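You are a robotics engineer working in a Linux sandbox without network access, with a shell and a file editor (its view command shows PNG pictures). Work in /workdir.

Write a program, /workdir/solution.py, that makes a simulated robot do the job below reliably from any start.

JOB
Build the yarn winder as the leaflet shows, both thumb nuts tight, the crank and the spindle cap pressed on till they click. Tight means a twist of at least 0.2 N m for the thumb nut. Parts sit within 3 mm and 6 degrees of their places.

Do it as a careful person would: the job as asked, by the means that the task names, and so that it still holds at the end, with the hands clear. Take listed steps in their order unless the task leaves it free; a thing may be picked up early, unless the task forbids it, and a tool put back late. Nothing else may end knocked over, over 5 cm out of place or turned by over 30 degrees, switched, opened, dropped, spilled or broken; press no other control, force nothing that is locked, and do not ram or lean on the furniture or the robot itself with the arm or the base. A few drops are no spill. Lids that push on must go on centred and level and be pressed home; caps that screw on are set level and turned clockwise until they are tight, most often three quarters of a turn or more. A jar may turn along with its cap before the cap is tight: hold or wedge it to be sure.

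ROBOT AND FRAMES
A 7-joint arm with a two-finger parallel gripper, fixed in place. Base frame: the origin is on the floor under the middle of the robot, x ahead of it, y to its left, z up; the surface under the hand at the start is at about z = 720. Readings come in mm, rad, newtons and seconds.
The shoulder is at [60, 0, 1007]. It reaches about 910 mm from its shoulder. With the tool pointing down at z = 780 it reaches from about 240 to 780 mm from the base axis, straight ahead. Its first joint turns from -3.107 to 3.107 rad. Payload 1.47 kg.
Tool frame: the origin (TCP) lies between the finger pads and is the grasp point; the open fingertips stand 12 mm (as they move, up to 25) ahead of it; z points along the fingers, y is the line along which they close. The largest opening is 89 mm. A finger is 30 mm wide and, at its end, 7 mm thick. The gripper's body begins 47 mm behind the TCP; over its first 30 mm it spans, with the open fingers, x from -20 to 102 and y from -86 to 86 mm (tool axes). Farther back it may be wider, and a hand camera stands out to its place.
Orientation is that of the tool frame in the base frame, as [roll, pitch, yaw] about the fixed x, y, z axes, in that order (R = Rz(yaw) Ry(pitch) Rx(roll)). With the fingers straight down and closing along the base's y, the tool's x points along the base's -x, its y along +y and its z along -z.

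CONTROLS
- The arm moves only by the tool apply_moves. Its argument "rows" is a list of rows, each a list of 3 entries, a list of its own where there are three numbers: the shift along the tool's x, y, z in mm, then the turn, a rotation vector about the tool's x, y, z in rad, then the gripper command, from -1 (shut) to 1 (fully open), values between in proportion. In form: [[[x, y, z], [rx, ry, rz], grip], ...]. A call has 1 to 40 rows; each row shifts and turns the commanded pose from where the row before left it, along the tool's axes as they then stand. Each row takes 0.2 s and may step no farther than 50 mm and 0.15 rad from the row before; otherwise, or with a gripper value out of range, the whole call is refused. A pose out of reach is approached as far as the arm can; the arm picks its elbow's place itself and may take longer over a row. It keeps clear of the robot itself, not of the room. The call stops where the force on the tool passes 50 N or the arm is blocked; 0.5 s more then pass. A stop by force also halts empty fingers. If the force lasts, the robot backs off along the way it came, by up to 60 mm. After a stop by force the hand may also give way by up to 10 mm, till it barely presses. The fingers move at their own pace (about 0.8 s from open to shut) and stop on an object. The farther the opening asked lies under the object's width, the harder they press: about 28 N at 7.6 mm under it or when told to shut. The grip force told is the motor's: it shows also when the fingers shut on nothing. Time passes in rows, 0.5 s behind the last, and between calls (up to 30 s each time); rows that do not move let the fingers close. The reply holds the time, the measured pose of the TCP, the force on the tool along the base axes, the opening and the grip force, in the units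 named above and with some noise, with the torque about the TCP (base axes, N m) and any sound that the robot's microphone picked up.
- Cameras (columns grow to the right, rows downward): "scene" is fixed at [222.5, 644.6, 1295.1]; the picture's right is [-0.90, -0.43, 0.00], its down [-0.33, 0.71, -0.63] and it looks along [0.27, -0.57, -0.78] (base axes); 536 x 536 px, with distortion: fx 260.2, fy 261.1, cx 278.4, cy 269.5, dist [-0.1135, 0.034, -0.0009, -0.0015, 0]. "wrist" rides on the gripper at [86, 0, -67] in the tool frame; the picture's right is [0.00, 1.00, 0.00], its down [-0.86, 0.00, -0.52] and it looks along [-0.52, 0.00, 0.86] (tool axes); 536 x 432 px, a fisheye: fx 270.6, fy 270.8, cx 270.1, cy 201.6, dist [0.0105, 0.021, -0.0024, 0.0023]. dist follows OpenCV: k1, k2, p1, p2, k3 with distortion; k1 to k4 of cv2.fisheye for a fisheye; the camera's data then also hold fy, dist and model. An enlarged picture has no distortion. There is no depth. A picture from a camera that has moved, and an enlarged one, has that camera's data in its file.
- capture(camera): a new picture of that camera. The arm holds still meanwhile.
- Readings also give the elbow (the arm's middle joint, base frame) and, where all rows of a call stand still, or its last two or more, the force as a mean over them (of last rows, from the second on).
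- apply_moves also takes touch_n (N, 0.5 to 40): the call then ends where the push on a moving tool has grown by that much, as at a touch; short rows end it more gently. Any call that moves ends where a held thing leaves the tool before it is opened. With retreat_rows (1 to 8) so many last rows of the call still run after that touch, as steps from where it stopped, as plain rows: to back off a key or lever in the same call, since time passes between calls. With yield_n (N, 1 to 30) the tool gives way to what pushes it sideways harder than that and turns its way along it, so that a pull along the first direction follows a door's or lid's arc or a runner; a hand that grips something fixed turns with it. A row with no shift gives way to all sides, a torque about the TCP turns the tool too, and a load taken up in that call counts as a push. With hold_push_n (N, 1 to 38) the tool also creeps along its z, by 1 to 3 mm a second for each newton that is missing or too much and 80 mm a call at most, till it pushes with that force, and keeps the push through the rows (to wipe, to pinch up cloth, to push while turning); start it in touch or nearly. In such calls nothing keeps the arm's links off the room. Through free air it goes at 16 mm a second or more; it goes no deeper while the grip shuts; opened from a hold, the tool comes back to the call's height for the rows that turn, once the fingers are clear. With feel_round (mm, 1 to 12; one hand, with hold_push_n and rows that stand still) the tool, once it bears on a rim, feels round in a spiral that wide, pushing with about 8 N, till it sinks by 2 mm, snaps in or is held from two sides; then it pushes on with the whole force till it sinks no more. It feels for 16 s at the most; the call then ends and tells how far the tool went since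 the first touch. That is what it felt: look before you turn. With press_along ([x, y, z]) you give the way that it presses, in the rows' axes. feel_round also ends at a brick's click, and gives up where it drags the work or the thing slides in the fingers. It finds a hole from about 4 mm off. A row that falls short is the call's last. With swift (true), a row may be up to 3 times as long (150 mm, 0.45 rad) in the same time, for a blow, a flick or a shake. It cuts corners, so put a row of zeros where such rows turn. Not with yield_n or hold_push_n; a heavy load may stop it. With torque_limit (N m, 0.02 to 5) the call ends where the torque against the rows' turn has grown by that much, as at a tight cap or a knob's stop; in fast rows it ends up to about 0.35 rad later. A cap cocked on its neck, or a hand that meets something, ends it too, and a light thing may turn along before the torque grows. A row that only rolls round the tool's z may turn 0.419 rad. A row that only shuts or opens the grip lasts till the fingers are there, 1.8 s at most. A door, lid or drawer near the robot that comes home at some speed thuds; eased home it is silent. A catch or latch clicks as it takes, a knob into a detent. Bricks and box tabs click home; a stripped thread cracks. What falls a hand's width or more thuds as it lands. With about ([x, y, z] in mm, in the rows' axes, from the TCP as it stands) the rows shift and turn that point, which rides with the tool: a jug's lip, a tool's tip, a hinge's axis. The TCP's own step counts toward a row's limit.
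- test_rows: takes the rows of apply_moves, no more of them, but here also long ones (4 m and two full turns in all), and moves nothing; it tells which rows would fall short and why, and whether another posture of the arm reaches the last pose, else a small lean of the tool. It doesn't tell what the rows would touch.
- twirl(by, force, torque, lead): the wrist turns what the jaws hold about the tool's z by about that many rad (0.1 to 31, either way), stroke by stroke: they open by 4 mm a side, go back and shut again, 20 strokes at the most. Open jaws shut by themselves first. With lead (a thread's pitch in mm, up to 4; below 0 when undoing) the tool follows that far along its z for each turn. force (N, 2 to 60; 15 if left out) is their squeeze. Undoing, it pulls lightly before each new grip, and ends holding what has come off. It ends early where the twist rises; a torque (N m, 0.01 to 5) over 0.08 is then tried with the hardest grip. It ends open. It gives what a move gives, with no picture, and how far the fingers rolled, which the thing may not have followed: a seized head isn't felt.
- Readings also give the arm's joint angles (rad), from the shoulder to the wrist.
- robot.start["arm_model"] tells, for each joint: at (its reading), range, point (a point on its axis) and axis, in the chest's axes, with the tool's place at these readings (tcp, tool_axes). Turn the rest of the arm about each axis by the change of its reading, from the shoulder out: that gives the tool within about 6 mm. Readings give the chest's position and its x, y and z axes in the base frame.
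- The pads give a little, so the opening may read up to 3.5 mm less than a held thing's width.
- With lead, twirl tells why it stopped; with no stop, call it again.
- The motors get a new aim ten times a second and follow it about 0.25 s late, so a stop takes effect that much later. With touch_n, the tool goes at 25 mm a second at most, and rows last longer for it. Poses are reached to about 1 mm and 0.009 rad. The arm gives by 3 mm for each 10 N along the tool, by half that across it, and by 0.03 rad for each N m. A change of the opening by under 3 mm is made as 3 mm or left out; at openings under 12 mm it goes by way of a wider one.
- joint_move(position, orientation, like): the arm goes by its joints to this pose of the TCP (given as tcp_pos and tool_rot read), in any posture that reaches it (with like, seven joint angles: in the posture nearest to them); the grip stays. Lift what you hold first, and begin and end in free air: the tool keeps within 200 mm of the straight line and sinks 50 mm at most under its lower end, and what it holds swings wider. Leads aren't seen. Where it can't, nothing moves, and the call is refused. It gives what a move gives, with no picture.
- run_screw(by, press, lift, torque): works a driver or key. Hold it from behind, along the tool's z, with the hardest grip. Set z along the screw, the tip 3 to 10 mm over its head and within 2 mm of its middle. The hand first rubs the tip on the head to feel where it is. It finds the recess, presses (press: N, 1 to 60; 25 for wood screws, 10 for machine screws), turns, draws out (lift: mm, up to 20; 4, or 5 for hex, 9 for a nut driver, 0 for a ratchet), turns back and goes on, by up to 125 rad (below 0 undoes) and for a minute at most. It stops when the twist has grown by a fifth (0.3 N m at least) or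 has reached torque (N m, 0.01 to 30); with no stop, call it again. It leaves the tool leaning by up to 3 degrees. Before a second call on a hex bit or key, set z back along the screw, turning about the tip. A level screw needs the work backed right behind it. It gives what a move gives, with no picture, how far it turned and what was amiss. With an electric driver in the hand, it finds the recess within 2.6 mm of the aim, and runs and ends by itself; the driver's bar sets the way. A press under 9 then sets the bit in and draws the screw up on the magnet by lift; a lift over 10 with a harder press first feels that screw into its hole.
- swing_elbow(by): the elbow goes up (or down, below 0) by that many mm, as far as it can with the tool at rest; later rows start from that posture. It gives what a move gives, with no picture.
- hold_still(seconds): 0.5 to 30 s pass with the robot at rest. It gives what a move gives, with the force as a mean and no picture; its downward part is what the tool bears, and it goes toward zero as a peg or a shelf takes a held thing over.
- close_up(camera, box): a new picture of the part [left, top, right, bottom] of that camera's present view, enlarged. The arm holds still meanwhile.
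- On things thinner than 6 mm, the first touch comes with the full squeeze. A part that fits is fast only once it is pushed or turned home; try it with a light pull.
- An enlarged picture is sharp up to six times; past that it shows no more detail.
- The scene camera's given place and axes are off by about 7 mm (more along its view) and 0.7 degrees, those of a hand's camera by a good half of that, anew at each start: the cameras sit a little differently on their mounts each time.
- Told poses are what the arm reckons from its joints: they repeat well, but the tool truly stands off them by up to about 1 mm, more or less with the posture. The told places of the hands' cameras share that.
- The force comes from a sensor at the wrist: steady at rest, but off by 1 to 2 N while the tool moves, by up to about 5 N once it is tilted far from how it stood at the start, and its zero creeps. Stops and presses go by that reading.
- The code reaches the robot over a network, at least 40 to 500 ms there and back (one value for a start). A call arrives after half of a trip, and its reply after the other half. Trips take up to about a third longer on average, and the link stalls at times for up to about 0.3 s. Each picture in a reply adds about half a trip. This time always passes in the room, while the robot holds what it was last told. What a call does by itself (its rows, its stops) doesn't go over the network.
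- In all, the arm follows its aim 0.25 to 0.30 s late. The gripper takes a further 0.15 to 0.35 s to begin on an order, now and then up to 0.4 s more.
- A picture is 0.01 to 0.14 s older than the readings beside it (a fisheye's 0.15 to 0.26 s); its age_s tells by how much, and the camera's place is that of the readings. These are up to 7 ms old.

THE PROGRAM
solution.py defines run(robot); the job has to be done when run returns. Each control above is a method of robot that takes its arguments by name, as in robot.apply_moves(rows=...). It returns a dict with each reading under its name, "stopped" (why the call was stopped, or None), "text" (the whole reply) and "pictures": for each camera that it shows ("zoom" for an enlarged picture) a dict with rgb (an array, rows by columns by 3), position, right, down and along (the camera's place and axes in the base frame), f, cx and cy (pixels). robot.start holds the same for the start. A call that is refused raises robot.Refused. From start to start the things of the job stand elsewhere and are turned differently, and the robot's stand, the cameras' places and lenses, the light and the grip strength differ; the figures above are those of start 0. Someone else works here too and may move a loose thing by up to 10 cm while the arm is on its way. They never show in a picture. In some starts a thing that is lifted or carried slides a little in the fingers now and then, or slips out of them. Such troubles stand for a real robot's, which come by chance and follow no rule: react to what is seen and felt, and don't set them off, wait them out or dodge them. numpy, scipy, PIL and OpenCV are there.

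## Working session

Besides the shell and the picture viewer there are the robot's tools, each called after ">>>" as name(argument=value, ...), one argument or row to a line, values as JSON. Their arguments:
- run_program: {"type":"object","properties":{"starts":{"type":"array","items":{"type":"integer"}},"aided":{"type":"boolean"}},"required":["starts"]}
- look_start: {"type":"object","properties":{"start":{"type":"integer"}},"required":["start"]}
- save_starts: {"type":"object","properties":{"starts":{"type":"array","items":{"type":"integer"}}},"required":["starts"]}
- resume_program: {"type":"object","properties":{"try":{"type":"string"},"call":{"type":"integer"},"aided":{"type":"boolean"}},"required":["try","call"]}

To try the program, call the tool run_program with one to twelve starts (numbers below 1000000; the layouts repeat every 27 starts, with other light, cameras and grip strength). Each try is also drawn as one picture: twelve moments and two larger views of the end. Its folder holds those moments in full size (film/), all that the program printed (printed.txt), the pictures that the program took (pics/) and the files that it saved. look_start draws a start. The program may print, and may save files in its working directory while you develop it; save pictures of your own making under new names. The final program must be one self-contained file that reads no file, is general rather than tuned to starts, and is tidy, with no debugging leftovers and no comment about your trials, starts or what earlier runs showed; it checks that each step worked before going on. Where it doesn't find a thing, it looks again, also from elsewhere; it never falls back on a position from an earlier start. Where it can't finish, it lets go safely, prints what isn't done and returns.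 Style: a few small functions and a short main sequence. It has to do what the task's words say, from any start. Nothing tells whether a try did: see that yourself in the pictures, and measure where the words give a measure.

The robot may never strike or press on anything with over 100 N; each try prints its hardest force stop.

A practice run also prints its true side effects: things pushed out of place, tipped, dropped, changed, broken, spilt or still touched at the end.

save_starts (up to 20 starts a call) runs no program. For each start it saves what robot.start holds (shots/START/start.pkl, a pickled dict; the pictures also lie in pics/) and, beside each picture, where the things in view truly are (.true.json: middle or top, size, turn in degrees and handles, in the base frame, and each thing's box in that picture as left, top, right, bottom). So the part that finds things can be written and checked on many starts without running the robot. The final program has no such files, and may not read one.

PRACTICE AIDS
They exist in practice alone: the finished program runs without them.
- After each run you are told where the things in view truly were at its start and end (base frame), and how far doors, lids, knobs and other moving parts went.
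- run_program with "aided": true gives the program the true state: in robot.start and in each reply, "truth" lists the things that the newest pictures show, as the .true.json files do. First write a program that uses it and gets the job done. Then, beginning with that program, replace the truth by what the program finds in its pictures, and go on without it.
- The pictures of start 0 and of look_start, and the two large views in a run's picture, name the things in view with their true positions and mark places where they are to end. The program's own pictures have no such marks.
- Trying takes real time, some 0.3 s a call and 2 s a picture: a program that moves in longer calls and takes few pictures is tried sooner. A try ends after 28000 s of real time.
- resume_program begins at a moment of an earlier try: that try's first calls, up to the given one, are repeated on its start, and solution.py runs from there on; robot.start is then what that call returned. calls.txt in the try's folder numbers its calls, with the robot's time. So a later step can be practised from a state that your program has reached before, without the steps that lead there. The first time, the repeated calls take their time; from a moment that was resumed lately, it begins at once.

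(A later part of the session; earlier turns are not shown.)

```bash
cd /workdir && cat src/a_geom.py src/b_parts.py
```

```text
"""Builds the yarn winder of the leaflet.

Lengths are in mm, angles in rad, forces in N; poses are 4 x 4 matrices.
"""
from contextlib import suppress
from dataclasses import dataclass
from functools import lru_cache
from itertools import islice, product

import cv2
import numpy as np
from scipy.spatial.transform import Rotation

TABLE = 720.0
SHOULDER = np.array([60.0, 0.0, 1007.0])
OPEN = 88.8
DEG = np.pi / 180
X, Y, Z = np.eye(3)
inv = np.linalg.inv
norm = np.linalg.norm


class Trouble(Exception):
    """A step did not go as planned."""


# ---------------------------------------------------------------- poses

def frame(place=(0, 0, 0), axes=np.eye(3)):
    pose = np.eye(4)
    pose[:3, :3], pose[:3, 3] = axes, place
    return pose


def shift(x=0.0, y=0.0, z=0.0):
    return frame((x, y, z))


def turn(x=0.0, y=0.0, z=0.0):
    return frame(axes=Rotation.from_rotvec((x, y, z)).as_matrix())


def nudge(step):
    """The pose made of a shift and a rotation vector."""
    return frame(step[:3], Rotation.from_rotvec(step[3:6]).as_matrix())


def step_of(pose):
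    return np.r_[pose[:3, 3], Rotation.from_matrix(pose[:3, :3]).as_rotvec()]


def carry(pose, points):
    return np.asarray(points) @ pose[:3, :3].T + pose[:3, 3]


def unit(vectors):
    return vectors / (norm(vectors, axis=-1, keepdims=True) + 1e-12)


def wrap(angle, period=2 * np.pi):
    return (angle + period / 2) % period - period / 2


def bearing(place):
    return np.arctan2(place[1] - SHOULDER[1], place[0] - SHOULDER[0])


def yaw(pose):
    return np.arctan2(pose[1, 0], pose[0, 0])


def tool(place, heading, lean=0.0):
    """Fingers down, the camera toward heading; a lean swings the fingers that way."""
    return shift(*place) @ turn(z=heading) @ turn(y=-lean) @ turn(x=np.pi)


def heading_of(pose):
    return np.arctan2(pose[0, 1], -pose[1, 1])


def lean_of(pose):
    return np.arctan2(pose[2, 0], -pose[2, 2])


# ---------------------------------------------------------------- shapes
# edges(eye) gives points and tangents of what a camera sees as lines,
# holds(points) tells what is inside, skin(gap) samples the surface.

def spread(low, high, gap):
    return np.linspace(low, high, int(np.ceil(abs(high - low) / gap)) + 1)


def circle(radius, z, x=0.0, y=0.0, count=32):
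    angle = (np.arange(count) + 0.5) * 2 * np.pi / count
    cos, sin = np.cos(angle), np.sin(angle)
    return np.c_[x + radius * cos, y + radius * sin, z + 0 * cos], np.c_[-sin, cos, 0 * cos]


def stroke(start, end, count):
    start, end = np.array(start, float), np.array(end, float)
    share = (np.arange(count)[:, None] + 0.75) / (count + 0.5)
    return start + (end - start) * share, np.tile(unit(end - start), (count, 1))


def joined(lines):
    return tuple(np.vstack(column) for column in zip(*lines))


class Mark:
    """Lines on a surface."""
    colour = None

    def __init__(self, *lines):
        self.points, self.tangents = joined(lines)

    def edges(self, eye):
        return self.points, self.tangents

    def holds(self, points, depth=0.12):
        return np.zeros(points.shape[:-1], bool)

    def skin(self, gap):
        return self.points


class Wire(Mark):
    """A round wire along lines."""

    def __init__(self, radius, *lines):
        super().__init__(*lines)
        self.radius = radius

    def edges(self, eye):
        aside = self.radius * unit(np.cross(self.tangents, eye - self.points))
        return joined([(self.points + side * aside, self.tangents) for side in (-1, 1)])

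    def skin(self, gap):
        ways = np.vstack([np.eye(3), -np.eye(3)])
        return (self.points[:, None] + self.radius * ways).reshape(-1, 3)


class Box:
    def __init__(self, xs, ys, zs, colour=None):
        self.low, self.high = np.sort(np.array([xs, ys, zs], float)).T
        self.colour = colour

    def edges(self, eye):
        corners = np.array(list(product(*zip(self.low, self.high))))
        pairs = [(corners[i], corners[i | bit]) for bit in (1, 2, 4) for i in range(8) if not i & bit]
        return joined([stroke(a, b, int(np.clip(norm(b - a) / 4, 3, 30))) for a, b in pairs])

    def holds(self, points, depth=0.12):
        return np.all((points > self.low + depth) & (points < self.high - depth), -1)

    def skin(self, gap):
        axes = [spread(a, b, gap) for a, b in zip(self.low, self.high)]
        points = np.stack(np.meshgrid(*axes), -1).reshape(-1, 3)
        return points[((points == self.low) | (points == self.high)).any(1)]


class Rod:
    """A turned part along z; the profile lists (z, radius) from its foot up."""

    def __init__(self, profile, colour=None, x=0.0, y=0.0):
        self.profile, self.colour, self.x, self.y = np.array(profile, float), colour, x, y

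    def edges(self, eye):
        lines = [circle(radius, z, self.x, self.y) for z, radius in self.profile]
        away = complex(eye[0] - self.x, eye[1] - self.y) + 1e-6
        for (z0, r0), (z1, r1) in zip(self.profile, self.profile[1:]):
            cos = (r0 + (r1 - r0) * (eye[2] - z0) / (z1 - z0)) / abs(away) if z1 - z0 > 2.5 else 1
            for side in (-1, 1) if abs(cos) < 0.9 else ():
                way = np.exp(1j * (np.angle(away) + side * np.arccos(cos)))
                ends = [(self.x + r * way.real, self.y + r * way.imag, z) for z, r in ((z0, r0), (z1, r1))]
                lines.append(stroke(*ends, int(np.clip((z1 - z0) / 3, 5, 20))))
        return joined(lines)

    def holds(self, points, depth=0.12):
        radius = np.interp(points[..., 2], *self.profile.T, left=0, right=0)
        level = (points[..., 2] > self.profile[0, 0] + depth) & (points[..., 2] < self.profile[-1, 0] - depth)
        return level & (np.hypot(points[..., 0] - self.x, points[..., 1] - self.y) < radius - depth)

    def skin(self, gap):
        path = np.vstack([[self.profile[0, 0], 0], self.profile, [self.profile[-1, 0], 0]])
        rings = [ring for a, b in zip(path, path[1:]) for ring in np.linspace(a, b, int(norm(b - a) / gap) + 2)]
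        return np.vstack([circle(r, z, self.x, self.y, int(6.3 * r / gap) + 4)[0] for z, r in rings])


class Teeth(Mark):
    """The outline of a 10 mm thick gear of module 3, with a tooth along x, on the face that shows."""

    def __init__(self, count):
        pitch, lines = 1.5 * count, []
        for k, side in product(range(count), (-1, 1)):
            flank = carry(turn(z=2 * np.pi * k / count), [
                (pitch - 3.5, 2.3 * side, 0), (pitch - 0.3, 2.0 * side, 0),
                (pitch + 0.3, 1.85 * side, 0), (pitch + 2.5, 0.7 * side, 0)])
            lines += [stroke(*flank[:2], 2), stroke(*flank[2:], 2)]
        super().__init__(*lines)

    def edges(self, eye):
        return self.points + 10 * Z * (eye[2] > 5), self.tangents

    def skin(self, gap):
        return np.vstack([self.points, self.points + 10 * Z])


@lru_cache(maxsize=None)
def skin(shape, gap):
    return np.vstack([piece.skin(gap) for piece in shape])


# ---------------------------------------------------------------- the hand

def fingertip(width):
    """How far the fingertips stand ahead of the TCP at this opening."""
    return np.sqrt(55 ** 2 - (width / 2 - 8.9) ** 2) - 30


@lru_cache(maxsize=None)
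def hand_shape(width, tip):
    half = width / 2
    shape = [Box((-21, 29), (-52, 52), (-75, -47)), Box((-37, 37), (-54, 54), (-181, -75)),
             Box((-57, -33), (-17, 17), (-121, -82)), Box((72, 111), (-13, 13), (-103, -65)),
             Wire(7, stroke((34, 0, -125), (85, 0, -91), 12)), Rod([(-260, 52), (-181, 52)])]
    for side in (-1, 1):
        knuckle = (0, side * (half + 43), -55 - 0.36 * max(width - 25, 0))
        shape += [Box((-16, 16), (side * half, side * (half + 7)), (tip - 11, tip)),
                  Box((-16, 16), (side * half, side * (half + 13.5)), (tip - 46, tip - 11)),
                  Wire(9, stroke((0, side * (half + 11), tip - 44), knuckle, 10))]
    return tuple(shape)


# ---------------------------------------------------------------- the kit
# Each part stands on z = 0. The base's x runs toward the guides' rings, its y to the back.

RED_PIN, BLUE_PIN, SPINDLE_PIN, POSTS = -50.0, 16.6, 59.2, (-110.0, 110.0)
BASE = (
    Box((-135, 180), (-56, 56), (0, 22), "tan"),
    *[Rod([(22, 8), (25, 8), (25, 4), (49, 4)], x=x) for x in (RED_PIN, BLUE_PIN, SPINDLE_PIN)],
    *[Rod([(22, 7), (38, 7), (38, 2.9), (54.5, 2.9)], x=x) for x in POSTS],
    *[Rod([(22, 11.8), (22.2, 11.8)], colour, 158, y) for colour, y in (("purple", 30), ("orange", -30))],
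    Mark(*[circle(4, 22.8, x, y, 16) for x in (-120, 120) for y in (-42, 42)],
         *[circle(3.7, 22.2, 158, y, 16) for y in (-30, 30)]))
BRIDGE_REST = (*[Box((x - 7, x + 7), (-26, 26), (0, 18)) for x in (-85, 85)], Box((-85, 85), (-5, 5), (0, 6)))
GUIDE_BLOCK = (Box((-55, 55), (-25, 25), (0, 24), "black"),)


@dataclass(eq=False)
class Part:
    name: str
    shape: tuple
    seat: np.ndarray            # its pose on the base
    entry: float                # how far over its seat it meets what takes it
    grips: tuple                # (point, line of closing, width)
    spare_grips: tuple          # good for moving it about, not for fitting it
    tilts: tuple = ()           # the other ways in which it can rest, in degrees from upright
    tipping: tuple = ()         # tilts from which it falls toward upright
    turns: int = 24             # it fits in so many turns about its axis
    round: bool = True          # no picture tells its turn


def across(*levels):
    """Grips across the axis, each given as (height, width)."""
    return tuple(((0, 0, z), Y, width) for z, width in levels)


def endwise(length):
    return (((0, 0, length / 2), Z, length),)


def gear(name, colour, count, hub, pin, grips, spare_grips, tilt, *bores):
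    root = 1.5 * count - 3.75
    shape = (Rod([(0, root), (10, root)], colour), Rod([(10, 9), *hub], colour), Teeth(count),
             Mark(circle(4.25, 0), *bores))
    return Part(name, shape, shift(pin, 0, 25), 24, grips, spare_grips, (tilt,), (30,) * (tilt > 100), count, False)


def nut(name, post):
    shape = (Rod([(0, 8), (6, 8), (6, 13), (13, 13), (14, 12.1)], "brass"), Mark(circle(3.3, 14), circle(3.3, 0)))
    return Part(name, shape, shift(post, 0, 46), 9, across((12, 26)), across((7, 26)) + endwise(14),
                (50, 90, 180), (70, 80))


def guide(name, colour, height, y):
    points, tangents = circle(7.75, 0, count=24)
    eye = points[:, ::-1] + (0, 0, height - 10.8), tangents[:, ::-1]
    shape = (Rod([(0, 3.5), (16, 3.5)]), Rod([(16, 8), (46, 8), (48, 6)], colour),
             Wire(1.75, stroke((0, 0, 48), (0, 0, height - 20), 24)), Wire(2.2, eye))
    sleeve = [((0, 0, 40), carry(turn(z=angle * DEG), Y), 16) for angle in (0, -20, 20, -40, 40)]
    grips = (((0, 0, height - 6), X, 5), *sleeve, *across((height - 32, 3.5)))
    spare_grips = across((22, 16), (height - 55, 3.5), (height - 10.8, 20))
    return Part(name, shape, shift(158, y, 6), 16, grips, spare_grips, (90,), (), 2, False)


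RED = gear("red gear", "red", 28, [(42, 9), (43, 8), (43, 5), (54, 5), (55, 4)], RED_PIN,
           across((36, 18)), across((52, 10)), 131)
BLUE = gear("blue gear", "blue", 16, [(29, 9), (30, 8)], BLUE_PIN,
            across((28, 18)), across((5, 53)), 132, circle(4.25, 30))
SPINDLE = gear("spindle gear", "yellow", 12, [(43.5, 9), (43.5, 5), (143.4, 5), (143.4, 3.5), (153, 3.5)], SPINDLE_PIN,
               across((112, 10), (75, 10), (36, 18)), across((135, 10), (5, 41)), 97)
BRIDGE = Part("gear bridge", (
    Box((-125, 125), (-17, 17), (0, 8), "grey"),
    Mark(*[circle(9.6, 8, x) for x in (RED_PIN, BLUE_PIN, SPINDLE_PIN)], *[circle(3.3, 8, x, 0, 16) for x in POSTS])),
    shift(0, 0, 38), 140, (((-15, 0, 7), Y, 34),), tuple(((x, 0, 7), Y, 34) for x in (15, -40, 40)),
    turns=1, round=False)
NUTS = nut("left thumb nut", POSTS[0]), nut("right thumb nut", POSTS[1])
CRANK = Part("winder crank", (
    Rod([(0, 12), (14, 12)], "black"), Box((-7, 7), (-57, -10), (0, 8), "black"),
    Rod([(8, 5), (12, 8), (36, 8), (40, 5)], "brown", y=-49), Mark(circle(5.2, 14))),
    shift(RED_PIN, 0, 68), 12, (((0, 0, 13), X, 24),),
    (*endwise(14), *[((0, -49, 28), unit(Y + side * 0.07 * X), 16) for side in (-1, 1)], ((0, -49, 30), X, 16)),
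    turns=1, round=False)
PLATTER = Part("cone platter", (
    Rod([(0, 40), (4.8, 40), (4.8, 24), (18.2, 24)], "tan"), Mark(circle(5.3, 18.2), circle(5.3, 0))),
    shift(SPINDLE_PIN, 0, 68.5), 109.5, across((17, 48)), across((2.5, 80)), (180,), (60, 70))
CONE = Part("winding cone", (Rod([(0, 23.5), (81, 13.5), (82, 12.5)], "brown"), Mark(circle(5.3, 82))),
            shift(SPINDLE_PIN, 0, 86.5), 91.5, across((62, 35)), across((40, 40), (15, 46)) + endwise(82), (97,))
CAP = Part("spindle cap", (Rod([(0, 11), (14, 11)], "black"), Mark(circle(3.7, 0, count=16), circle(1, 18, count=2))),
           shift(SPINDLE_PIN, 0, 168.5), 9.5, across((12, 22)), across((3, 22)) + endwise(18), (90, 180))
GUIDES = guide("tall yarn guide", "purple", 132, 30), guide("short yarn guide", "orange", 87, -30)
STEPS = (RED, BLUE, SPINDLE, BRIDGE, *NUTS, CRANK, PLATTER, CONE, CAP, *GUIDES)
SQUAT, RODS = (RED, BLUE, *NUTS, PLATTER, CAP), (SPINDLE, CONE, *GUIDES)
EXPOSED = (CRANK, GUIDES[0])        # a mishap with a later part may turn these
GUIDE_SOCKETS = dict(zip(GUIDES, (shift(30, 0, 8), shift(-30, 0, 8))))
```

```bash
cd /workdir && cat src/c_vision.py src/d_search.py
```

```text
# ---------------------------------------------------------------- pictures

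def table_colour(logs, last):
    """The logarithm of the green table's colour in a picture, or the last one known if little of it shows."""
    green = (logs[..., 1] > np.maximum(logs[..., 0] + 0.08, logs[..., 2] + 0.02)) & (logs[..., 1] > 3.3)
    if green.mean() < 0.08 and last is not None:
        return last
    return np.median(logs[green] if green.any() else logs.reshape(-1, 3), 0)


class View:
    """A picture, its camera, and what of the hand stands in front of it."""

    def __init__(self, picture, mount=np.eye(4), cover=(), earlier=None):
        left, _, right = np.linalg.svd(np.c_[picture["right"], picture["down"], picture["along"]])
        self.told = frame(picture["position"], left @ right)
        self.pose = self.told @ mount
        self.focal = np.array([picture["f"], picture.get("fy", picture["f"])])
        self.centre = np.array([picture["cx"], picture["cy"]]) - 0.5
        self.dist, self.fisheye = picture.get("dist"), picture.get("model") == "fisheye"
        self.rgb, self.cover = np.asarray(picture["rgb"]), list(cover)
        self.size = np.array(self.rgb.shape[1::-1])
        self.tone = cv2.GaussianBlur(np.sqrt(self.rgb.astype(np.float32) + 4), (0, 0), 0.8)
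        self.table = table_colour(2 * np.log(self.tone[::3, ::3]), earlier and earlier.table)

    def pixels(self, points):
        """Where points given in the camera's axes show."""
        x, y, z = np.moveaxis(points, -1, 0)
        k, aside = self.dist, np.hypot(x, y) + 1e-9
        if self.fisheye:
            angle = np.arctan2(aside, z)
            scale = angle * np.polyval([*k[::-1], 1], angle ** 2) / aside
            return self.centre + self.focal * np.stack([x * scale, y * scale], -1)
        a, b = x / np.maximum(z, 1e-3), y / np.maximum(z, 1e-3)
        if k is not None:
            square = np.minimum(a * a + b * b, 4)
            scale = np.polyval([k[4], k[1], k[0], 1], square)
            a, b = (a * scale + 2 * k[2] * a * b + k[3] * (square + 2 * a * a),
                    b * scale + 2 * k[3] * a * b + k[2] * (square + 2 * b * b))
        return self.centre + self.focal * np.stack([a, b], -1)

    def project(self, points):
        return self.pixels(carry(inv(self.pose), points))

    def shows(self, pixels):
        return np.all((pixels > 3) & (pixels < self.size - 4), -1)


def sample(image, pixels):
    pixels = np.clip(pixels, -10, 5000).astype(np.float32)
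    return cv2.remap(image, pixels[..., 0], pixels[..., 1], cv2.INTER_LINEAR, borderMode=cv2.BORDER_REPLICATE)


def in_sight(points, eye, things):
    """Which points the eye sees past the things, a list of (shape, pose)."""
    steps = np.r_[np.arange(0.6, 6, 0.6), np.arange(6, 30, 2), np.arange(30, 200, 4)]
    rays = points[:, None] + unit(eye - points)[:, None] * steps[:, None]
    before_eye = steps < norm(eye - points, axis=1)[:, None] - 40
    hidden = np.zeros(len(points), bool)
    for shape, pose in things:
        local = carry(inv(pose), rays)
        for piece in shape:
            hidden |= (piece.holds(local) & before_eye).any(1)
    return ~hidden


def nearest_edges(view, pixels, normals, reach):
    """For each point, the offset along its normal to the best edge, and that edge's weight."""
    offsets = np.arange(-np.ceil(reach) - 1, np.ceil(reach) + 1.1, 0.5)
    along = normals[:, None, ::-1] * (1, -1)
    lines = pixels[:, None] + normals[:, None] * offsets[:, None]
    tone = sum(sample(view.tone, lines + k * along) for k in (-1, 0, 1)) / 3
    slope = norm(tone[:, 2:] - tone[:, :-2], axis=2)
    before, here, after, offsets = slope[:, :-2], slope[:, 1:-1], slope[:, 2:], offsets[2:-2]
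    merit = ((here >= before) & (here > after)) * np.minimum(here, 1.5) * np.exp(-(offsets / reach) ** 2)
    best = np.arange(len(pixels)), merit.argmax(1)
    fine = 0.25 * (before - after)[best] / np.minimum((before - 2 * here + after)[best], -1e-6)
    return offsets[best[1]] + np.clip(fine, -0.5, 0.5), np.clip((here[best] - 0.15) / 0.5, 0, 1) * (merit[best] > 0)


def common_shift(view, pixels, normals, reach):
    """The same for the one shift of the whole outline that lays it best on edges."""
    gap = max(1, reach / 16)
    blurred = cv2.GaussianBlur(view.tone, (0, 0), 0.7 * gap)
    shifts = np.array([s for s in product(np.arange(-16, 17) * gap, repeat=2) if np.hypot(*s) <= reach + 1])
    dx, dy = (sample(cv2.Sobel(blurred, -1, *order, scale=gap / 4), pixels[:, None] + shifts)
              for order in ((1, 0), (0, 1)))
    nx, ny = normals.T[:, :, None, None].astype(np.float32)
    across, along = norm(dx * nx + dy * ny, axis=2), norm(dx * ny - dy * nx, axis=2)
    merit = ((across - along) / (np.hypot(across, along) + 0.6)).mean(0)
    return normals @ shifts[merit.argmax()], np.ones(len(pixels))


def outline(view, shape, pose, camera, others=()):
    """The shape's edge points that the view shows, with their pixels and normals."""
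    seen = inv(camera) @ pose
    points, tangents = joined([piece.edges(inv(seen)[:3, 3]) for piece in shape])
    pixels = view.pixels(carry(seen, points))
    along = unit(view.pixels(carry(seen, points + 0.1 * tangents)) - pixels)
    keep = view.shows(pixels)
    keep[keep] = in_sight(carry(pose, points[keep]), camera[:3, 3], [(shape, pose), *view.cover, *others])
    return points[keep], pixels[keep], along[keep, ::-1] * (-1, 1)


def fit_edges(views, shape, poses, sigma, search, others=()):
    """Adjusts x, of prior spread sigma about 0, till the shape's outline lies on the views' edges.

    poses(x, view) gives the poses of shape and camera. Returns x and the share of the outline found.
    """
    sigma = np.maximum(np.array(sigma, float), 1e-6)
    x, support = np.zeros(len(sigma)), 0.0
    stages = [(common_shift, search)] * (search > 1.5)
    stages += [(nearest_edges, mm) for mm in (7, 5, 4, 3, 2.2, 1.6, 1.1, 0.7, 0.5) if mm <= max(search / 2, 1.6)]
    for finder, mm in stages:
        blocks = []
        for view in views:
            pose, camera = poses(x, view)
            points, pixels, normals = outline(view, shape, pose, camera, others)
            if len(points) < 8:
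                continue
            scale = view.focal[0] / np.median(norm(carry(pose, points) - camera[:3, 3], axis=1))
            offsets, weights = finder(view, pixels, normals, max(2, mm * scale))
            nudged = (poses(x + step, view) for step in np.diag(sigma / 100))
            moved = [view.pixels(carry(inv(c) @ p, points)) for p, c in nudged]
            slopes = ((np.array(moved) - pixels) * normals).sum(2).T * 100
            blocks.append(np.c_[offsets, slopes, weights] / np.r_[[max(scale, 2)] * (len(x) + 1), 1])
        if not blocks:
            return x, 0.0
        rows = np.vstack(blocks)
        offsets, slopes, strength, change = rows[:, 0], rows[:, 1:-1], rows[:, -1], np.zeros(len(x))
        for k in range(6):
            width = max(0.15, (2 * mm if finder is common_shift else mm / 2) * 0.7 ** k)
            weights = strength / (1 + ((offsets - slopes @ change) / width) ** 2) ** 2 / 0.4 ** 2
            weighted = slopes.T * weights
            change = np.linalg.solve(weighted @ slopes + np.eye(len(x)), weighted @ offsets - x / sigma)
        x = x + change * sigma
        support = np.mean(strength * (abs(offsets - slopes @ change) < 0.3))
    return x, support


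def least_support(view, shape, pose, others):
    """The share of the outline that is found, for the direction in which it is found least."""
    points, pixels, normals = outline(view, shape, pose, view.pose, others)
    if len(points) < 8:
        return 0.0
    scale = max(view.focal[0] / norm((pose - view.pose)[:3, 3]), 2)
    offsets, weights = nearest_edges(view, pixels, normals, max(2, scale))
    facing = (normals @ circle(1, 0, count=16)[0][:8, :2].T) ** 4
    return np.min((weights * (abs(offsets) < 0.6 * scale)) @ facing / (facing.sum(0) + 1))


def fit_pose(views, shape, guess, sigma, search=0, others=()):
    """The shape's pose near guess; sigma holds the freedom along and about its own axes."""
    x, support = fit_edges(views, shape, lambda x, view: (guess @ nudge(x), view.pose), sigma, search, others)
    return guess @ nudge(x), support


# ---------------------------------------------------------------- searching by colour

# Hue (degrees) and its spread, then the ranges of saturation and of brightness against the table's.
COLOURS = {
    "red": (-3, 14, (0.55, 3), (-1, 2)), "blue": (132, 22, (0.25, 3), (-1, 2)),
    "tan": (-58, 13, (0.22, 0.7), (0.15, 2)), "brown": (-42, 15, (0.2, 0.9), (-1.2, 0.4)),
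    "yellow": (-80, 10, (0.85, 3), (-0.8, 2)), "brass": (-77, 11, (0.45, 1.4), (-0.6, 2)),
    "purple": (58, 25, (0.3, 3), (-1.2, 2)), "orange": (-48, 13, (0.62, 3), (-0.5, 2)),
    "black": (0, 1e4, (-1, 0.1), (-4, -0.25)), "grey": (0, 1e4, (-1, 0.1), (-0.5, 3)),
    "glare": (0, 1e4, (-1, 0.22), (0.9, 4)), "table": (-140, 35, (0.085, 0.33), (-1.6, 0.7))}


def within(value, limits, softness):
    return np.clip(np.minimum(value - limits[0], limits[1] - value) / softness + 0.5, 0, 1)


@lru_cache(maxsize=16)
def tints(view):
    """Hue, saturation and brightness of each pixel, with the green table as the measure."""
    logs = np.log(cv2.GaussianBlur(view.rgb.astype(np.float32), (0, 0), 0.8) + 4) - view.table
    red, green, blue = np.moveaxis(logs, -1, 0)
    chroma = (red - green - 0.13) + 1j * (blue - green - 0.11)
    return np.angle(chroma), abs(chroma), logs.max(-1)


@lru_cache(maxsize=64)
def likeness(view, colour):
    hue, saturation, brightness = tints(view)
    middle, width, saturations, brightnesses = COLOURS[colour]
    like = (np.exp(-(wrap(hue - middle * DEG) / (1.5 * width * DEG)) ** 4) * within(brightness, brightnesses, 0.2)
            * within(saturation, saturations, 0.05 + 0.15 * saturation)).astype(np.float32)
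    return np.maximum(like, 0.85 * likeness(view, "glare")) if colour == "brass" else like


class Grid:
    """Square cells over the table."""

    def __init__(self, centre, half, cell=2.0):
        self.cell, self.count = cell, 2 * int(half / cell) + 1
        self.corner = np.array(centre[:2]) - cell * (self.count // 2)
        self.places = self.corner + cell * np.moveaxis(np.indices((self.count, self.count)), 0, -1)

    def cells(self, points):
        index = np.clip(np.rint((points[..., :2] - self.corner) / self.cell).astype(int), 0, self.count - 1)
        return index[..., 0], index[..., 1]

    def level(self, height):
        return np.dstack([self.places, np.full((self.count, self.count), TABLE + height)])


def uncovered(view, things=()):
    """1 where the picture shows neither the hand nor one of the things, else 0."""
    mask = np.ones(view.rgb.shape[:2], np.float32)
    for shape, pose in (*view.cover, *things):
        for piece in shape:
            points = carry(inv(view.pose) @ pose, skin((piece,), 8))
            points = points[(points[:, 2] > 0) & (norm(points, axis=1) > 40)]
            if len(points) > 2:
                cv2.fillConvexPoly(mask, cv2.convexHull(np.clip(view.pixels(points), -2000, 2000).astype(np.int32)), 0)
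    mask[[0, -1]] = mask[:, [0, -1]] = 0
    return cv2.erode(mask, np.ones((7, 7)))


class Scan:
    """What some views show of level slices over a grid."""

    def __init__(self, views, grid, things=()):
        self.views, self.grid = views, grid
        self.masks = [uncovered(view, things) for view in views]
        self.pixels = lru_cache(maxsize=None)(
            lambda height: [view.project(grid.level(height)).astype(np.float32) for view in views])
        self.slice = lru_cache(maxsize=None)(self.mean_likeness)

    def per_view(self, colour, height):
        """For each view, the likeness to the colour and whether it sees the cell at all."""
        pixels = self.pixels(height)
        return (np.array([sample(likeness(view, colour), at) for view, at in zip(self.views, pixels)]),
                np.array([sample(mask, at) for mask, at in zip(self.masks, pixels)]))

    def mean_likeness(self, colour, height):
        like, seen = self.per_view(colour, height)
        return (like * seen).sum(0) / np.maximum(seen.sum(0), 1)

    def scores(self, shape, attitude):
        """For each cell, how well the shape's colours show there, and not round about."""
        total = np.zeros((self.grid.count,) * 2, np.float32)
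        for colour, points, weight in probes(shape, attitude):
            for point in points:
                layer = self.slice(colour, 8 * int(np.clip(point[2], 0, 150) // 8) + 4)
                total += weight / len(points) * np.roll(layer, np.rint(-point[:2] / self.grid.cell).astype(int), (0, 1))
        return total

    def best(self, shape, attitudes, prior=1.0):
        """Yields (score, pose) for the places where the shape may stand, the likeliest first."""
        scores = np.array([self.scores(shape, attitude) for attitude in attitudes])
        top = scores.max(0) * prior
        while top.max() > 0.2:
            cell = np.unravel_index(top.argmax(), top.shape)
            yield top[cell], shift(*self.grid.places[cell], TABLE) @ attitudes[scores[:, cell[0], cell[1]].argmax()]
            top[norm(self.grid.places - self.grid.places[cell], axis=2) < 25] = 0


def probes(shape, attitude):
    """Yields (colour, points, weight): points just within the shape, then points just round it."""
    colours = sorted({piece.colour for piece in shape} - {None})
    for colour in colours:
        points = carry(attitude, skin(tuple(piece for piece in shape if piece.colour == colour), 3))
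        rim = cv2.convexHull(points[:, :2].astype(np.float32))[:, 0]
        points = points[np.random.default_rng(0).choice(len(points), 300)]
        outward = np.c_[unit(points[:, :2] - rim.mean(0)), np.zeros(len(points))]
        around = points + 7 * outward
        around = around[[cv2.pointPolygonTest(rim, tuple(point[:2]), True) < -4 for point in around]]
        yield colour, (points - 3 * outward)[:50], 1 / len(colours)
        yield colour, around[:40], -1 / len(colours)


def turned(attitude, count):
    return [turn(z=2 * np.pi * k / count) @ attitude for k in range(count)]
```

```bash
cd /workdir && cat src/e_arm.py src/f_room.py src/g_plan.py
```

```text
# ---------------------------------------------------------------- the arm

UPPER_ARM, FOREARM = 297.7, 351.2
WRIST = (Rod([(-66, 20), (-48, 48), (-25, 63), (0, 68)]),)


class Slipped(Trouble):
    """The part has left the fingers."""


def wrist_for(pose):
    flange = pose[:3, 3] - 246.8 * pose[:3, 2]
    inward = SHOULDER - flange
    return flange + 76 * unit(inward - (inward @ pose[:3, 2]) * pose[:3, 2])


def stretch(pose):
    """The distance from shoulder to wrist that a pose needs."""
    return norm(wrist_for(pose) - SHOULDER)


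def elbow_for(pose):
    """The highest place that the elbow can take at this pose."""
    way, far = unit(wrist_for(pose) - SHOULDER), stretch(pose)
    along = np.clip((UPPER_ARM ** 2 - FOREARM ** 2 + far ** 2) / (2 * far), -UPPER_ARM, UPPER_ARM)
    return SHOULDER + along * way + np.sqrt(UPPER_ARM ** 2 - along ** 2) * unit(Z - way[2] * way)


def wrist_bend(pose):
    """The sine of the hand's downward bend against the forearm; the wrist flips over at zero."""
    wrist = wrist_for(pose)
    across = unit(np.cross(Z, wrist - SHOULDER))
    return pose[:3, 2] @ carry(turn(*across * 102.7 * DEG), unit(wrist - elbow_for(pose)))


def eased(pose, bend):
    """The pose with so much less lean that the wrist keeps this bend."""
    while wrist_bend(pose) < bend and lean_of(pose) > 0:
        pose = pose @ turn(y=-2 * DEG)
    return pose


def forearm_at(pose):
    """Points under the wrist and the forearm, with the elbow up."""
    ball = np.vstack([circle(72 * np.cos(angle), -72 * np.sin(angle), count=16)[0] for angle in (0, 0.6, 1.2)])
    forearm = np.linspace(wrist_for(pose), elbow_for(pose), 16)[:12, None] + ball
    return np.vstack([wrist_for(pose) + skin(WRIST, 5), forearm.reshape(-1, 3)])


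def twist(pose):
    """Roughly the angle of the last joint in the usual posture."""
    return wrap(bearing(pose[:3, 3]) - heading_of(pose))


def between(start, goal, pace=1.0):
    """Poses a row apart from start to goal; the wrist turns the way that its last joint allows."""
    swing = wrap(bearing(goal[:3, 3]) - bearing(start[:3, 3])) - twist(goal) + twist(start)
    if abs(wrap(swing)) < 0.5 and abs(swing) > np.pi and min(abs(twist(start)), abs(twist(goal))) > 2.95:
        swing = wrap(swing)
    rest, way = step_of(inv(start) @ turn(z=-swing) @ goal)[3:], goal[:3, 3] - start[:3, 3]
    count = max(1, int(np.ceil(max(norm(way) / 40, (abs(swing) + norm(rest)) / 0.14) / pace)))
    return [frame(start[:3, 3] + way * k, (turn(z=swing * k) @ start @ turn(*rest * k))[:3, :3])
            for k in np.arange(1, count + 1) / count]


class Arm:
    def __init__(self, robot):
        self.robot, self.opening, self.mount = robot, OPEN, np.eye(4)
        self.part, self.held, self.part_width = None, None, 0.0     # the part in the hand, and its pose there
        self.clicked = False
        self.note(robot.start)
        self.aim, self.settled, self.landings = self.pose, True, 0
        self.lens = self.wide = View(robot.start["pictures"]["wrist"])
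        self.camera = inv(self.pose) @ self.lens.told

    def note(self, reply):
        self.reply, self.width = reply, reply["grip_width"]
        self.clicked |= any(sound in str(reply.get("heard")) for sound in ("snap", "click"))
        self.pose = frame(reply["tcp_pos"], Rotation.from_euler("xyz", reply["tool_rot"]).as_matrix())

    def check_hold(self):
        empty = self.width < max(self.part_width - 6, self.part_width / 2)
        if self.part and (empty or "left the tool" in str(self.reply["stopped"])):
            raise Slipped("it slipped from the fingers")

    def rows(self, poses):
        steps = [step_of(inv(a) @ b) for a, b in zip([self.aim, *poses], poses)]
        return [[step[:3].tolist(), step[3:].tolist(), 2 * self.opening / OPEN - 1] for step in steps]

    def follow(self, poses, **options):
        """Moves through the poses; tells whether the last one was reached with no stop.

        The robot doesn't tell its commanded pose, so aim is drawn toward where free moves land.
        """
        self.settled, start = False, self.aim
        for k in range(0, len(poses), 40):
            self.note(self.robot.apply_moves(rows=self.rows(poses[k:k + 40]), **options))
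            self.aim = poses[k:k + 40][-1]
            miss = step_of(inv(self.aim) @ self.pose)
            if self.reply["stopped"] or "hold_push_n" in options or norm(miss[:3]) > 6 or norm(miss[3:]) > 0.06:
                self.aim_here()
                self.check_hold()
                return False
        self.check_hold()
        if not options and norm(step_of(inv(start) @ self.aim) * (1, 1, 1, 30, 30, 30)) > 15:
            self.landings += 1
            self.aim = self.aim @ nudge(miss * max(1 / (self.landings + 0.5), 0.25))
        return True

    def aim_here(self):
        self.aim, self.landings = self.pose, 0

    def line(self, goal, pace=1.0, **options):
        return self.follow(between(self.aim, goal, pace), **options)

    def settle(self, goal):
        """Rises to the goal's height, goes over to it, and takes out a miss that is more than the usual scatter."""
        level = shift(z=goal[2, 3] - self.aim[2, 3]) @ self.aim
        self.follow([*between(self.aim, level), *between(level, goal)])
        for _ in range(2):
            if norm(step_of(inv(goal) @ self.pose) * (1, 1, 0, 70, 70, 70)) > 0.8:
                self.aim = self.pose
                self.line(goal)

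    def can_follow(self, poses):
        return not self.robot.test_rows(rows=self.rows(poses)).get("would fall short")

    def take_posture(self, goal):
        """Goes by the joints to a pose in free air, with the elbow up."""
        usual = [bearing(goal[:3, 3]), 0, 0, 1.9, 0, 1.2, twist(goal)]
        angles = Rotation.from_matrix(goal[:3, :3]).as_euler("xyz")
        self.note(self.robot.joint_move(position=goal[:3, 3].tolist(), orientation=angles.tolist(),
                                        like=[float(angle) for angle in usual]))
        self.aim, self.settled, self.landings = goal, False, 0

    def tangled(self):
        joints = self.reply["joint angles"]
        return abs(joints[2]) > 1.9 or abs(joints[4]) > 2 or abs(wrap(joints[6] - twist(self.pose))) > 2

    def raise_elbow(self):
        sag = elbow_for(self.pose)[2] - self.reply["elbow"][2]
        if sag > 40:
            self.note(self.robot.swing_elbow(by=float(sag)))
            self.settled = False

    def push(self, force, poses=(), **options):
        """Bears straight down with this force, at rest or through the poses."""
        self.follow(poses or [self.aim] * 10, hold_push_n=force, press_along=(-self.aim[2, :3]).tolist(), **options)

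    def set_fingers(self, opening):
        self.opening = float(np.clip(opening, 0, OPEN))
        self.follow([self.aim])

    def rest(self):
        if not self.settled:
            self.note(self.robot.hold_still(seconds=0.5))
            self.settled = True

    def look(self, target=None, field=None):
        """The wrist camera's view, enlarged to a field round a target if one is given."""
        self.rest()
        cover = [(hand_shape(round(self.width), round(fingertip(self.width))), self.pose)]
        if target is None:
            self.wide = View(self.robot.capture(camera="wrist")["pictures"]["wrist"], self.mount, cover, self.wide)
            return self.wide
        target = carry(inv(self.pose @ self.camera @ self.mount), target)
        half = np.clip(self.lens.focal[0] * field / norm(target) / 2, 30, 210)
        centre = np.clip(self.lens.pixels(target), half, self.lens.size - half)
        box = [int(value) for value in (*(centre - half), *(centre + half))]
        return View(self.robot.close_up(camera="wrist", box=box)["pictures"]["zoom"], self.mount, cover, self.wide)

    def viewpoint(self, target, distance, heading, lean):
        """The pose of the tool from which its camera looks straight at the target."""
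        camera = tool((0, 0, 0), heading, lean) @ self.camera
        return tool(target - distance * camera[:3, 2] - camera[:3, 3], heading, lean)


# ---------------------------------------------------------------- the room

def grown(image, mm, cell):
    size = 2 * int(round(mm / cell)) + 1
    return cv2.dilate(image, cv2.getStructuringElement(cv2.MORPH_ELLIPSE, (size, size)))


def distance_to(mask, cell):
    return cell * cv2.distanceTransform((~mask).astype(np.uint8), cv2.DIST_L2, 5)


def blobs(mask, least):
    """The connected parts of a mask that have at least so many cells."""
    _, labels, stats, _ = cv2.connectedComponentsWithStats(mask.astype(np.uint8))
    return mask & (stats[labels, cv2.CC_STAT_AREA] >= least)


class Room:
    """The table's walls, the known things on it, and a height for whatever else stands there."""

    def __init__(self, base):
        self.base, self.grid = base, Grid(base[:3, 3], 500)
        self.things = {"base": (BASE, base)}
        self.handled, self.dropped, self.fast = set(), set(), set()
        self.bumps, self.vacant = [], []    # poses at which the hand met something; places searched in vain
        self.walls, self.top, self.hidden, self.bulky, self.clutter = [], None, None, None, None

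    def measure(self, scan):
        like, seen = scan.per_view("table", 0)
        green = cv2.morphologyEx(((like * seen).max(0) > 0.6).astype(np.uint8), cv2.MORPH_OPEN, np.ones((4, 4)))
        green = blobs(green > 0, 3000)
        hull = cv2.convexHull(np.argwhere(green)[:, ::-1].astype(np.int32))
        self.top = cv2.fillConvexPoly(np.zeros(green.shape, np.uint8), hull, 1) > 0
        self.hidden = ~green & (distance_to(~self.top, self.grid.cell) > 16)
        thick = distance_to(distance_to(~self.hidden, self.grid.cell) > 65, self.grid.cell) < 95
        self.bulky = self.hidden & thick
        corners = self.grid.places[tuple(cv2.approxPolyDP(hull, 2.5, True)[:, 0, ::-1].T)]
        self.walls = []
        for a, b in zip(corners, np.roll(corners, 1, 0)):
            inward = unit(np.array([a[1] - b[1], b[0] - a[0], 0]))
            inward *= np.sign(inward[:2] @ (self.base[:2, 3] - a))
            if norm(b - a) > 220 and inward[:2] @ (SHOULDER[:2] - a) > 100:
                self.walls.append((inward, inward[:2] @ a - 5))

    def relief(self, things):
        heights = np.zeros(self.grid.places.shape[:2], np.float32)
        for shape, pose in things:
            points = carry(pose, skin(shape, 1.5))
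            np.maximum.at(heights, self.grid.cells(points), points[:, 2] - TABLE)
        return heights

    def note(self, part, pose):
        """Notes where a part is; one that sits in its holder tells the holder's place too."""
        self.things[part], level = (part.shape, pose), pose[2, 2] > 0.99
        if self.clutter is not None:
            self.clutter[(distance_to(self.relief([(part.shape, pose)]) > 0, self.grid.cell) < 12) & ~self.bulky] = 0
        if part is BRIDGE and level and abs(pose[2, 3] - TABLE - 10) < 1:
            self.things["rest"] = BRIDGE_REST, shift(z=-10) @ pose
        if part in GUIDES and level and abs(pose[2, 3] - TABLE - 8) < 1 and not self.covers(pose):
            ways = [pose @ turn(z=angle) @ inv(GUIDE_SOCKETS[part]) for angle in (0, np.pi)]
            last = self.things.get("block", (None, ways[0]))[1]
            self.things["block"] = GUIDE_BLOCK, max(ways, key=lambda way: way[:3, 0] @ last[:3, 0])

    def covers(self, pose):
        """Whether the pose is over the base."""
        return bool(BASE[0].holds((inv(self.base) @ pose)[:3, 3] * (1, 1, 0) + Z))

    def others(self, *left_out):
        return [thing for key, thing in self.things.items() if key not in left_out]

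    def size_up_clutter(self, views):
        """Small unknown things count as 45 mm high; big ones rise toward the back, like the leaflet."""
        unexplained = Scan(views, self.grid, self.others()).per_view("table", 0)[1].max(0) > 0.9
        known = distance_to(self.relief(self.others()) > 1, self.grid.cell)
        unknown = self.hidden & (known > 3) & (self.bulky | blobs(self.hidden & unexplained & (known > 8), 25))
        self.clutter, behind = 45 * unknown.astype(np.float32), unknown & self.bulky
        for depth in range(0, 96, 4):
            behind = behind & np.roll(unknown, np.rint(self.base[:2, 1] * depth / self.grid.cell).astype(int), (0, 1))
            self.clutter = np.maximum(self.clutter, behind * np.float32(2.8 * (depth + 4)))


def with_arm(pose, body):
    return np.vstack([carry(pose, body), forearm_at(pose)])


class Space:
    """Tells how near points come to the walls and to the given things."""

    def __init__(self, room, things, clutter=True):
        self.grid, self.walls, self.bumps = room.grid, room.walls, room.bumps
        heights = np.maximum(room.relief(things), room.clutter * clutter)
        self.maps = {mm: TABLE + grown(heights, mm, self.grid.cell) for mm in (2, 6, 12, 22)}

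    def depth(self, points, margin):
        """How far the points lie under the things' tops, with the things widened by the margin."""
        return (self.maps[margin][self.grid.cells(points)] - points[:, 2]).max()

    def wall_gap(self, points):
        return min([(points @ inward).min() - offset for inward, offset in self.walls], default=np.inf)

    def risk(self, points):
        gap = self.wall_gap(points)
        for margin, risk in ((12, 0), (6, 1), (2, 4)):
            if gap > margin + 2 and self.depth(points, margin) < -0.9:
                return risk
        return np.inf

    def bumps_near(self, pose):
        return sum(norm((bump - pose)[:2, 3]) < 25 and norm((bump - pose)[:3, :3]) < 0.5 for bump in self.bumps)

    def freed(self, pose, body):
        """The pose drawn in from the walls and from the arm's limit, and raised clear of all things."""
        start = pose
        for _ in range(3):
            inward = unit((SHOULDER - pose[:3, 3]) * (1, 1, 0))
            pose = shift(*inward * 1.15 * max(stretch(pose) - 641, 0)) @ pose
            for inward, offset in self.walls:
                pose = shift(*inward * max(20 + offset - (with_arm(pose, body) @ inward).min(), 0)) @ pose
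            pose = shift(z=max(self.depth(with_arm(pose, body), 22) + 20, start[2, 3] - pose[2, 3])) @ pose
        return pose

    def route(self, start, goal, body):
        """Poses that carry the body from over start to over goal, rising once and sinking once."""
        bend = min(wrist_bend(start), wrist_bend(goal), 0.6) - 0.03
        poses = [self.freed(eased(pose, bend), body) for pose in (start, *between(start, goal))]
        needed = np.array([pose[2, 3] for pose in poses])
        needed[1:-1] = np.max([needed[:-2], needed[1:-1], needed[2:]], 0)
        heights = np.minimum(np.maximum.accumulate(needed), np.maximum.accumulate(needed[::-1])[::-1])
        return [shift(z=height - pose[2, 3]) @ pose for pose, height in zip(poses, heights)]


@lru_cache(maxsize=None)
def hand_points(opening, width):
    """The hand's surface at this opening, with the fingers as long as they get in closing to width."""
    return skin(hand_shape(opening, max(fingertip(opening), fingertip(width))), 5)


def hand_at(pose, opening, width):
    """These points at a pose; those far from the fingertips are set lower, as they are less well known."""
    points = hand_points(opening, width)
    return carry(pose, points) + np.outer(0.05 * np.minimum(points[:, 2] - 10, 0), Z)


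def limb_at(pose, opening, width):
    return np.vstack([hand_at(pose, opening, width), forearm_at(pose)])


# ---------------------------------------------------------------- choosing a grasp

# Where a thing may meet the pads: across them, and back from their tips.
ASIDES, DEPTHS = (0, -7, 7, -12, 12), (18, 15, 13, 11.5, 10.5, 9.5, 8.5, 7, 5.5, 4.2, 3.2)


@dataclass
class Plan:
    cost: float
    width: float
    opening: float          # of the fingers as they come down
    pick: np.ndarray        # the tool's pose as it takes the part
    place: np.ndarray       # and as it puts it down
    swing: np.ndarray       # how the part is turned on the table as the fingers close

    def result(self, pose):
        """Where the part comes to be, from this pose."""
        return self.place @ inv(self.pick) @ self.swing @ pose


def opening_for(width):
    return min(width + 15, OPEN)


def workable(pose):
    """Whether the hand leans no farther than it can over a table."""
    return -51 * DEG < lean_of(pose) < 81 * DEG and abs(pose[2, 1]) < 0.45


def awkwardness(pose):
    if not workable(pose) or abs(twist(pose)) > 2.85:
        return np.inf
    lean, bend = lean_of(pose), wrist_bend(pose)
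    reach = max(stretch(pose), stretch(shift(z=50) @ pose))
    if reach > 643 or bend < 0.15:
        return np.inf
    leaning = 4 * lean ** 2 + 2 * abs(lean) + 3 * max(-lean, 0) + 60 * pose[2, 1] ** 2
    return leaning + 0.25 * twist(pose) ** 2 + max(reach - 625, 0) / 10 + 10 * max(0.35 - bend, 0)


def play(aside, depth, lean):
    """How far a thing that meets the pads there can slide down before it is out of them."""
    return min(depth / np.cos(lean), (16 + np.sign(lean) * aside) / max(abs(np.sin(lean)), 0.01))


def grasps(room, part, grips, poses):
    """Yields (cost, width, the tool's pose in the part's frame) for the deepest grasps
    that keep the hand off the part and off the table at each of the part's poses."""
    spaces = [Space(room, [(part.shape, pose)], False) for pose in poses]
    sides = (1,) if part.turns > 1 and all(pose[2, 2] > 0.99 for pose in poses) else (1, -1)
    for rank, (point, line, width) in enumerate(grips):
        ahead = -Z if line[2] == 0 else X
        for side, angle, aside in product(sides, range(0, 360, 10), ASIDES):
            axes = frame(point, np.c_[np.cross(side * line, ahead), side * line, ahead]) @ turn(y=angle * DEG)
            if not all(workable(pose @ axes) for pose in poses):
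                continue
            options = ((depth, axes @ shift(-aside, 0, depth - fingertip(width))) for depth in DEPTHS)
            free = (option for option in options if all(
                space.depth(hand_at(pose @ option[1], opening_for(width), width), 2) < -1.2
                for pose, space in zip(poses, spaces)))
            for depth, grasp in islice(free, 0, 7, 2):
                hold = np.mean([40 / play(aside, depth, lean_of(pose @ axes)) for pose in poses])
                yield min(rank, 2) + hold + aside ** 2 / 80, width, grasp


def easiest(poses, grasp, width, space, openings=()):
    """Of the part's poses, each given as (cost, pose), the one where this grasp is easiest.

    Gives the cost, the tool's pose and the opening; narrower openings than the usual one may be offered.
    """
    best = np.inf, None, None
    costs = [cost + awkwardness(pose @ grasp) + 15 * space.bumps_near(pose @ grasp) for cost, pose in poses]
    for cost, k in sorted(zip(costs, range(len(poses)))):
        for extra, opening in zip((0, 3), (opening_for(width), *openings)):
            if cost + extra < best[0]:
                total = cost + extra + space.risk(limb_at(poses[k][1] @ grasp, opening, width))
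                best = min(best, (total, poses[k][1] @ grasp, opening), key=lambda entry: entry[0])
    return best


def plans(room, part, grips, goals, skew=0.0):
    """Ways to take the part from where it lies to one of the goals, (cost, pose), the best first.

    A turned part that has fallen over is planned for as if it were rolled till its y is level.
    A rod may be taken at a skew, which the closing fingers take out.
    """
    here, space, found = room.things[part][1], Space(room, room.others(part)), []
    over = part.turns > 1 and abs(here[2, 2]) < 0.99
    roll = turn(z=-np.arctan2(here[2, 1], -here[2, 0]) * over)
    starts = [here @ roll @ turn(z=2 * np.pi * k / part.turns) for k in range(part.turns)]
    goals = [(cost, pose @ roll if pose[2, 2] > 0.99 else pose) for cost, pose in goals]
    sides = [starts[0], starts[0] @ turn(z=np.pi)][:1 + (part.turns > 1 and here[2, 2] < 0.99)]
    options = [option for side in sides for option in grasps(room, part, grips, (side, goals[0][1]))]
    for cost, width, grasp in sorted(options, key=lambda option: option[0] + 6 * lean_of(goals[0][1] @ option[2]) ** 2):
        limit, span = found[-1].cost if len(found) > 5 else 60, width / np.cos(skew) + 32 * abs(np.tan(skew))
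        pivot = carry(here, carry(grasp, 18 * Z) * Z)
        swing = shift(*pivot) @ turn(z=skew) @ shift(*-pivot)
        if cost > limit or span > 82 or skew and space.depth(carry(swing @ here, skin(part.shape, 4)), 2) > 2:
            continue
        swung = [(cost, swing @ pose) for pose in starts]
        cost, pick, opening = easiest(swung, grasp, span, space, [min(span + 6, OPEN)])
        putting, place, _ = easiest(goals, grasp, width, space) if cost < limit else (np.inf, None, None)
        if cost + putting < limit:
            found.append(Plan(cost + putting, width, opening, pick, place, swing))
            found = sorted(found, key=lambda plan: plan.cost)[:6]
    return found
```

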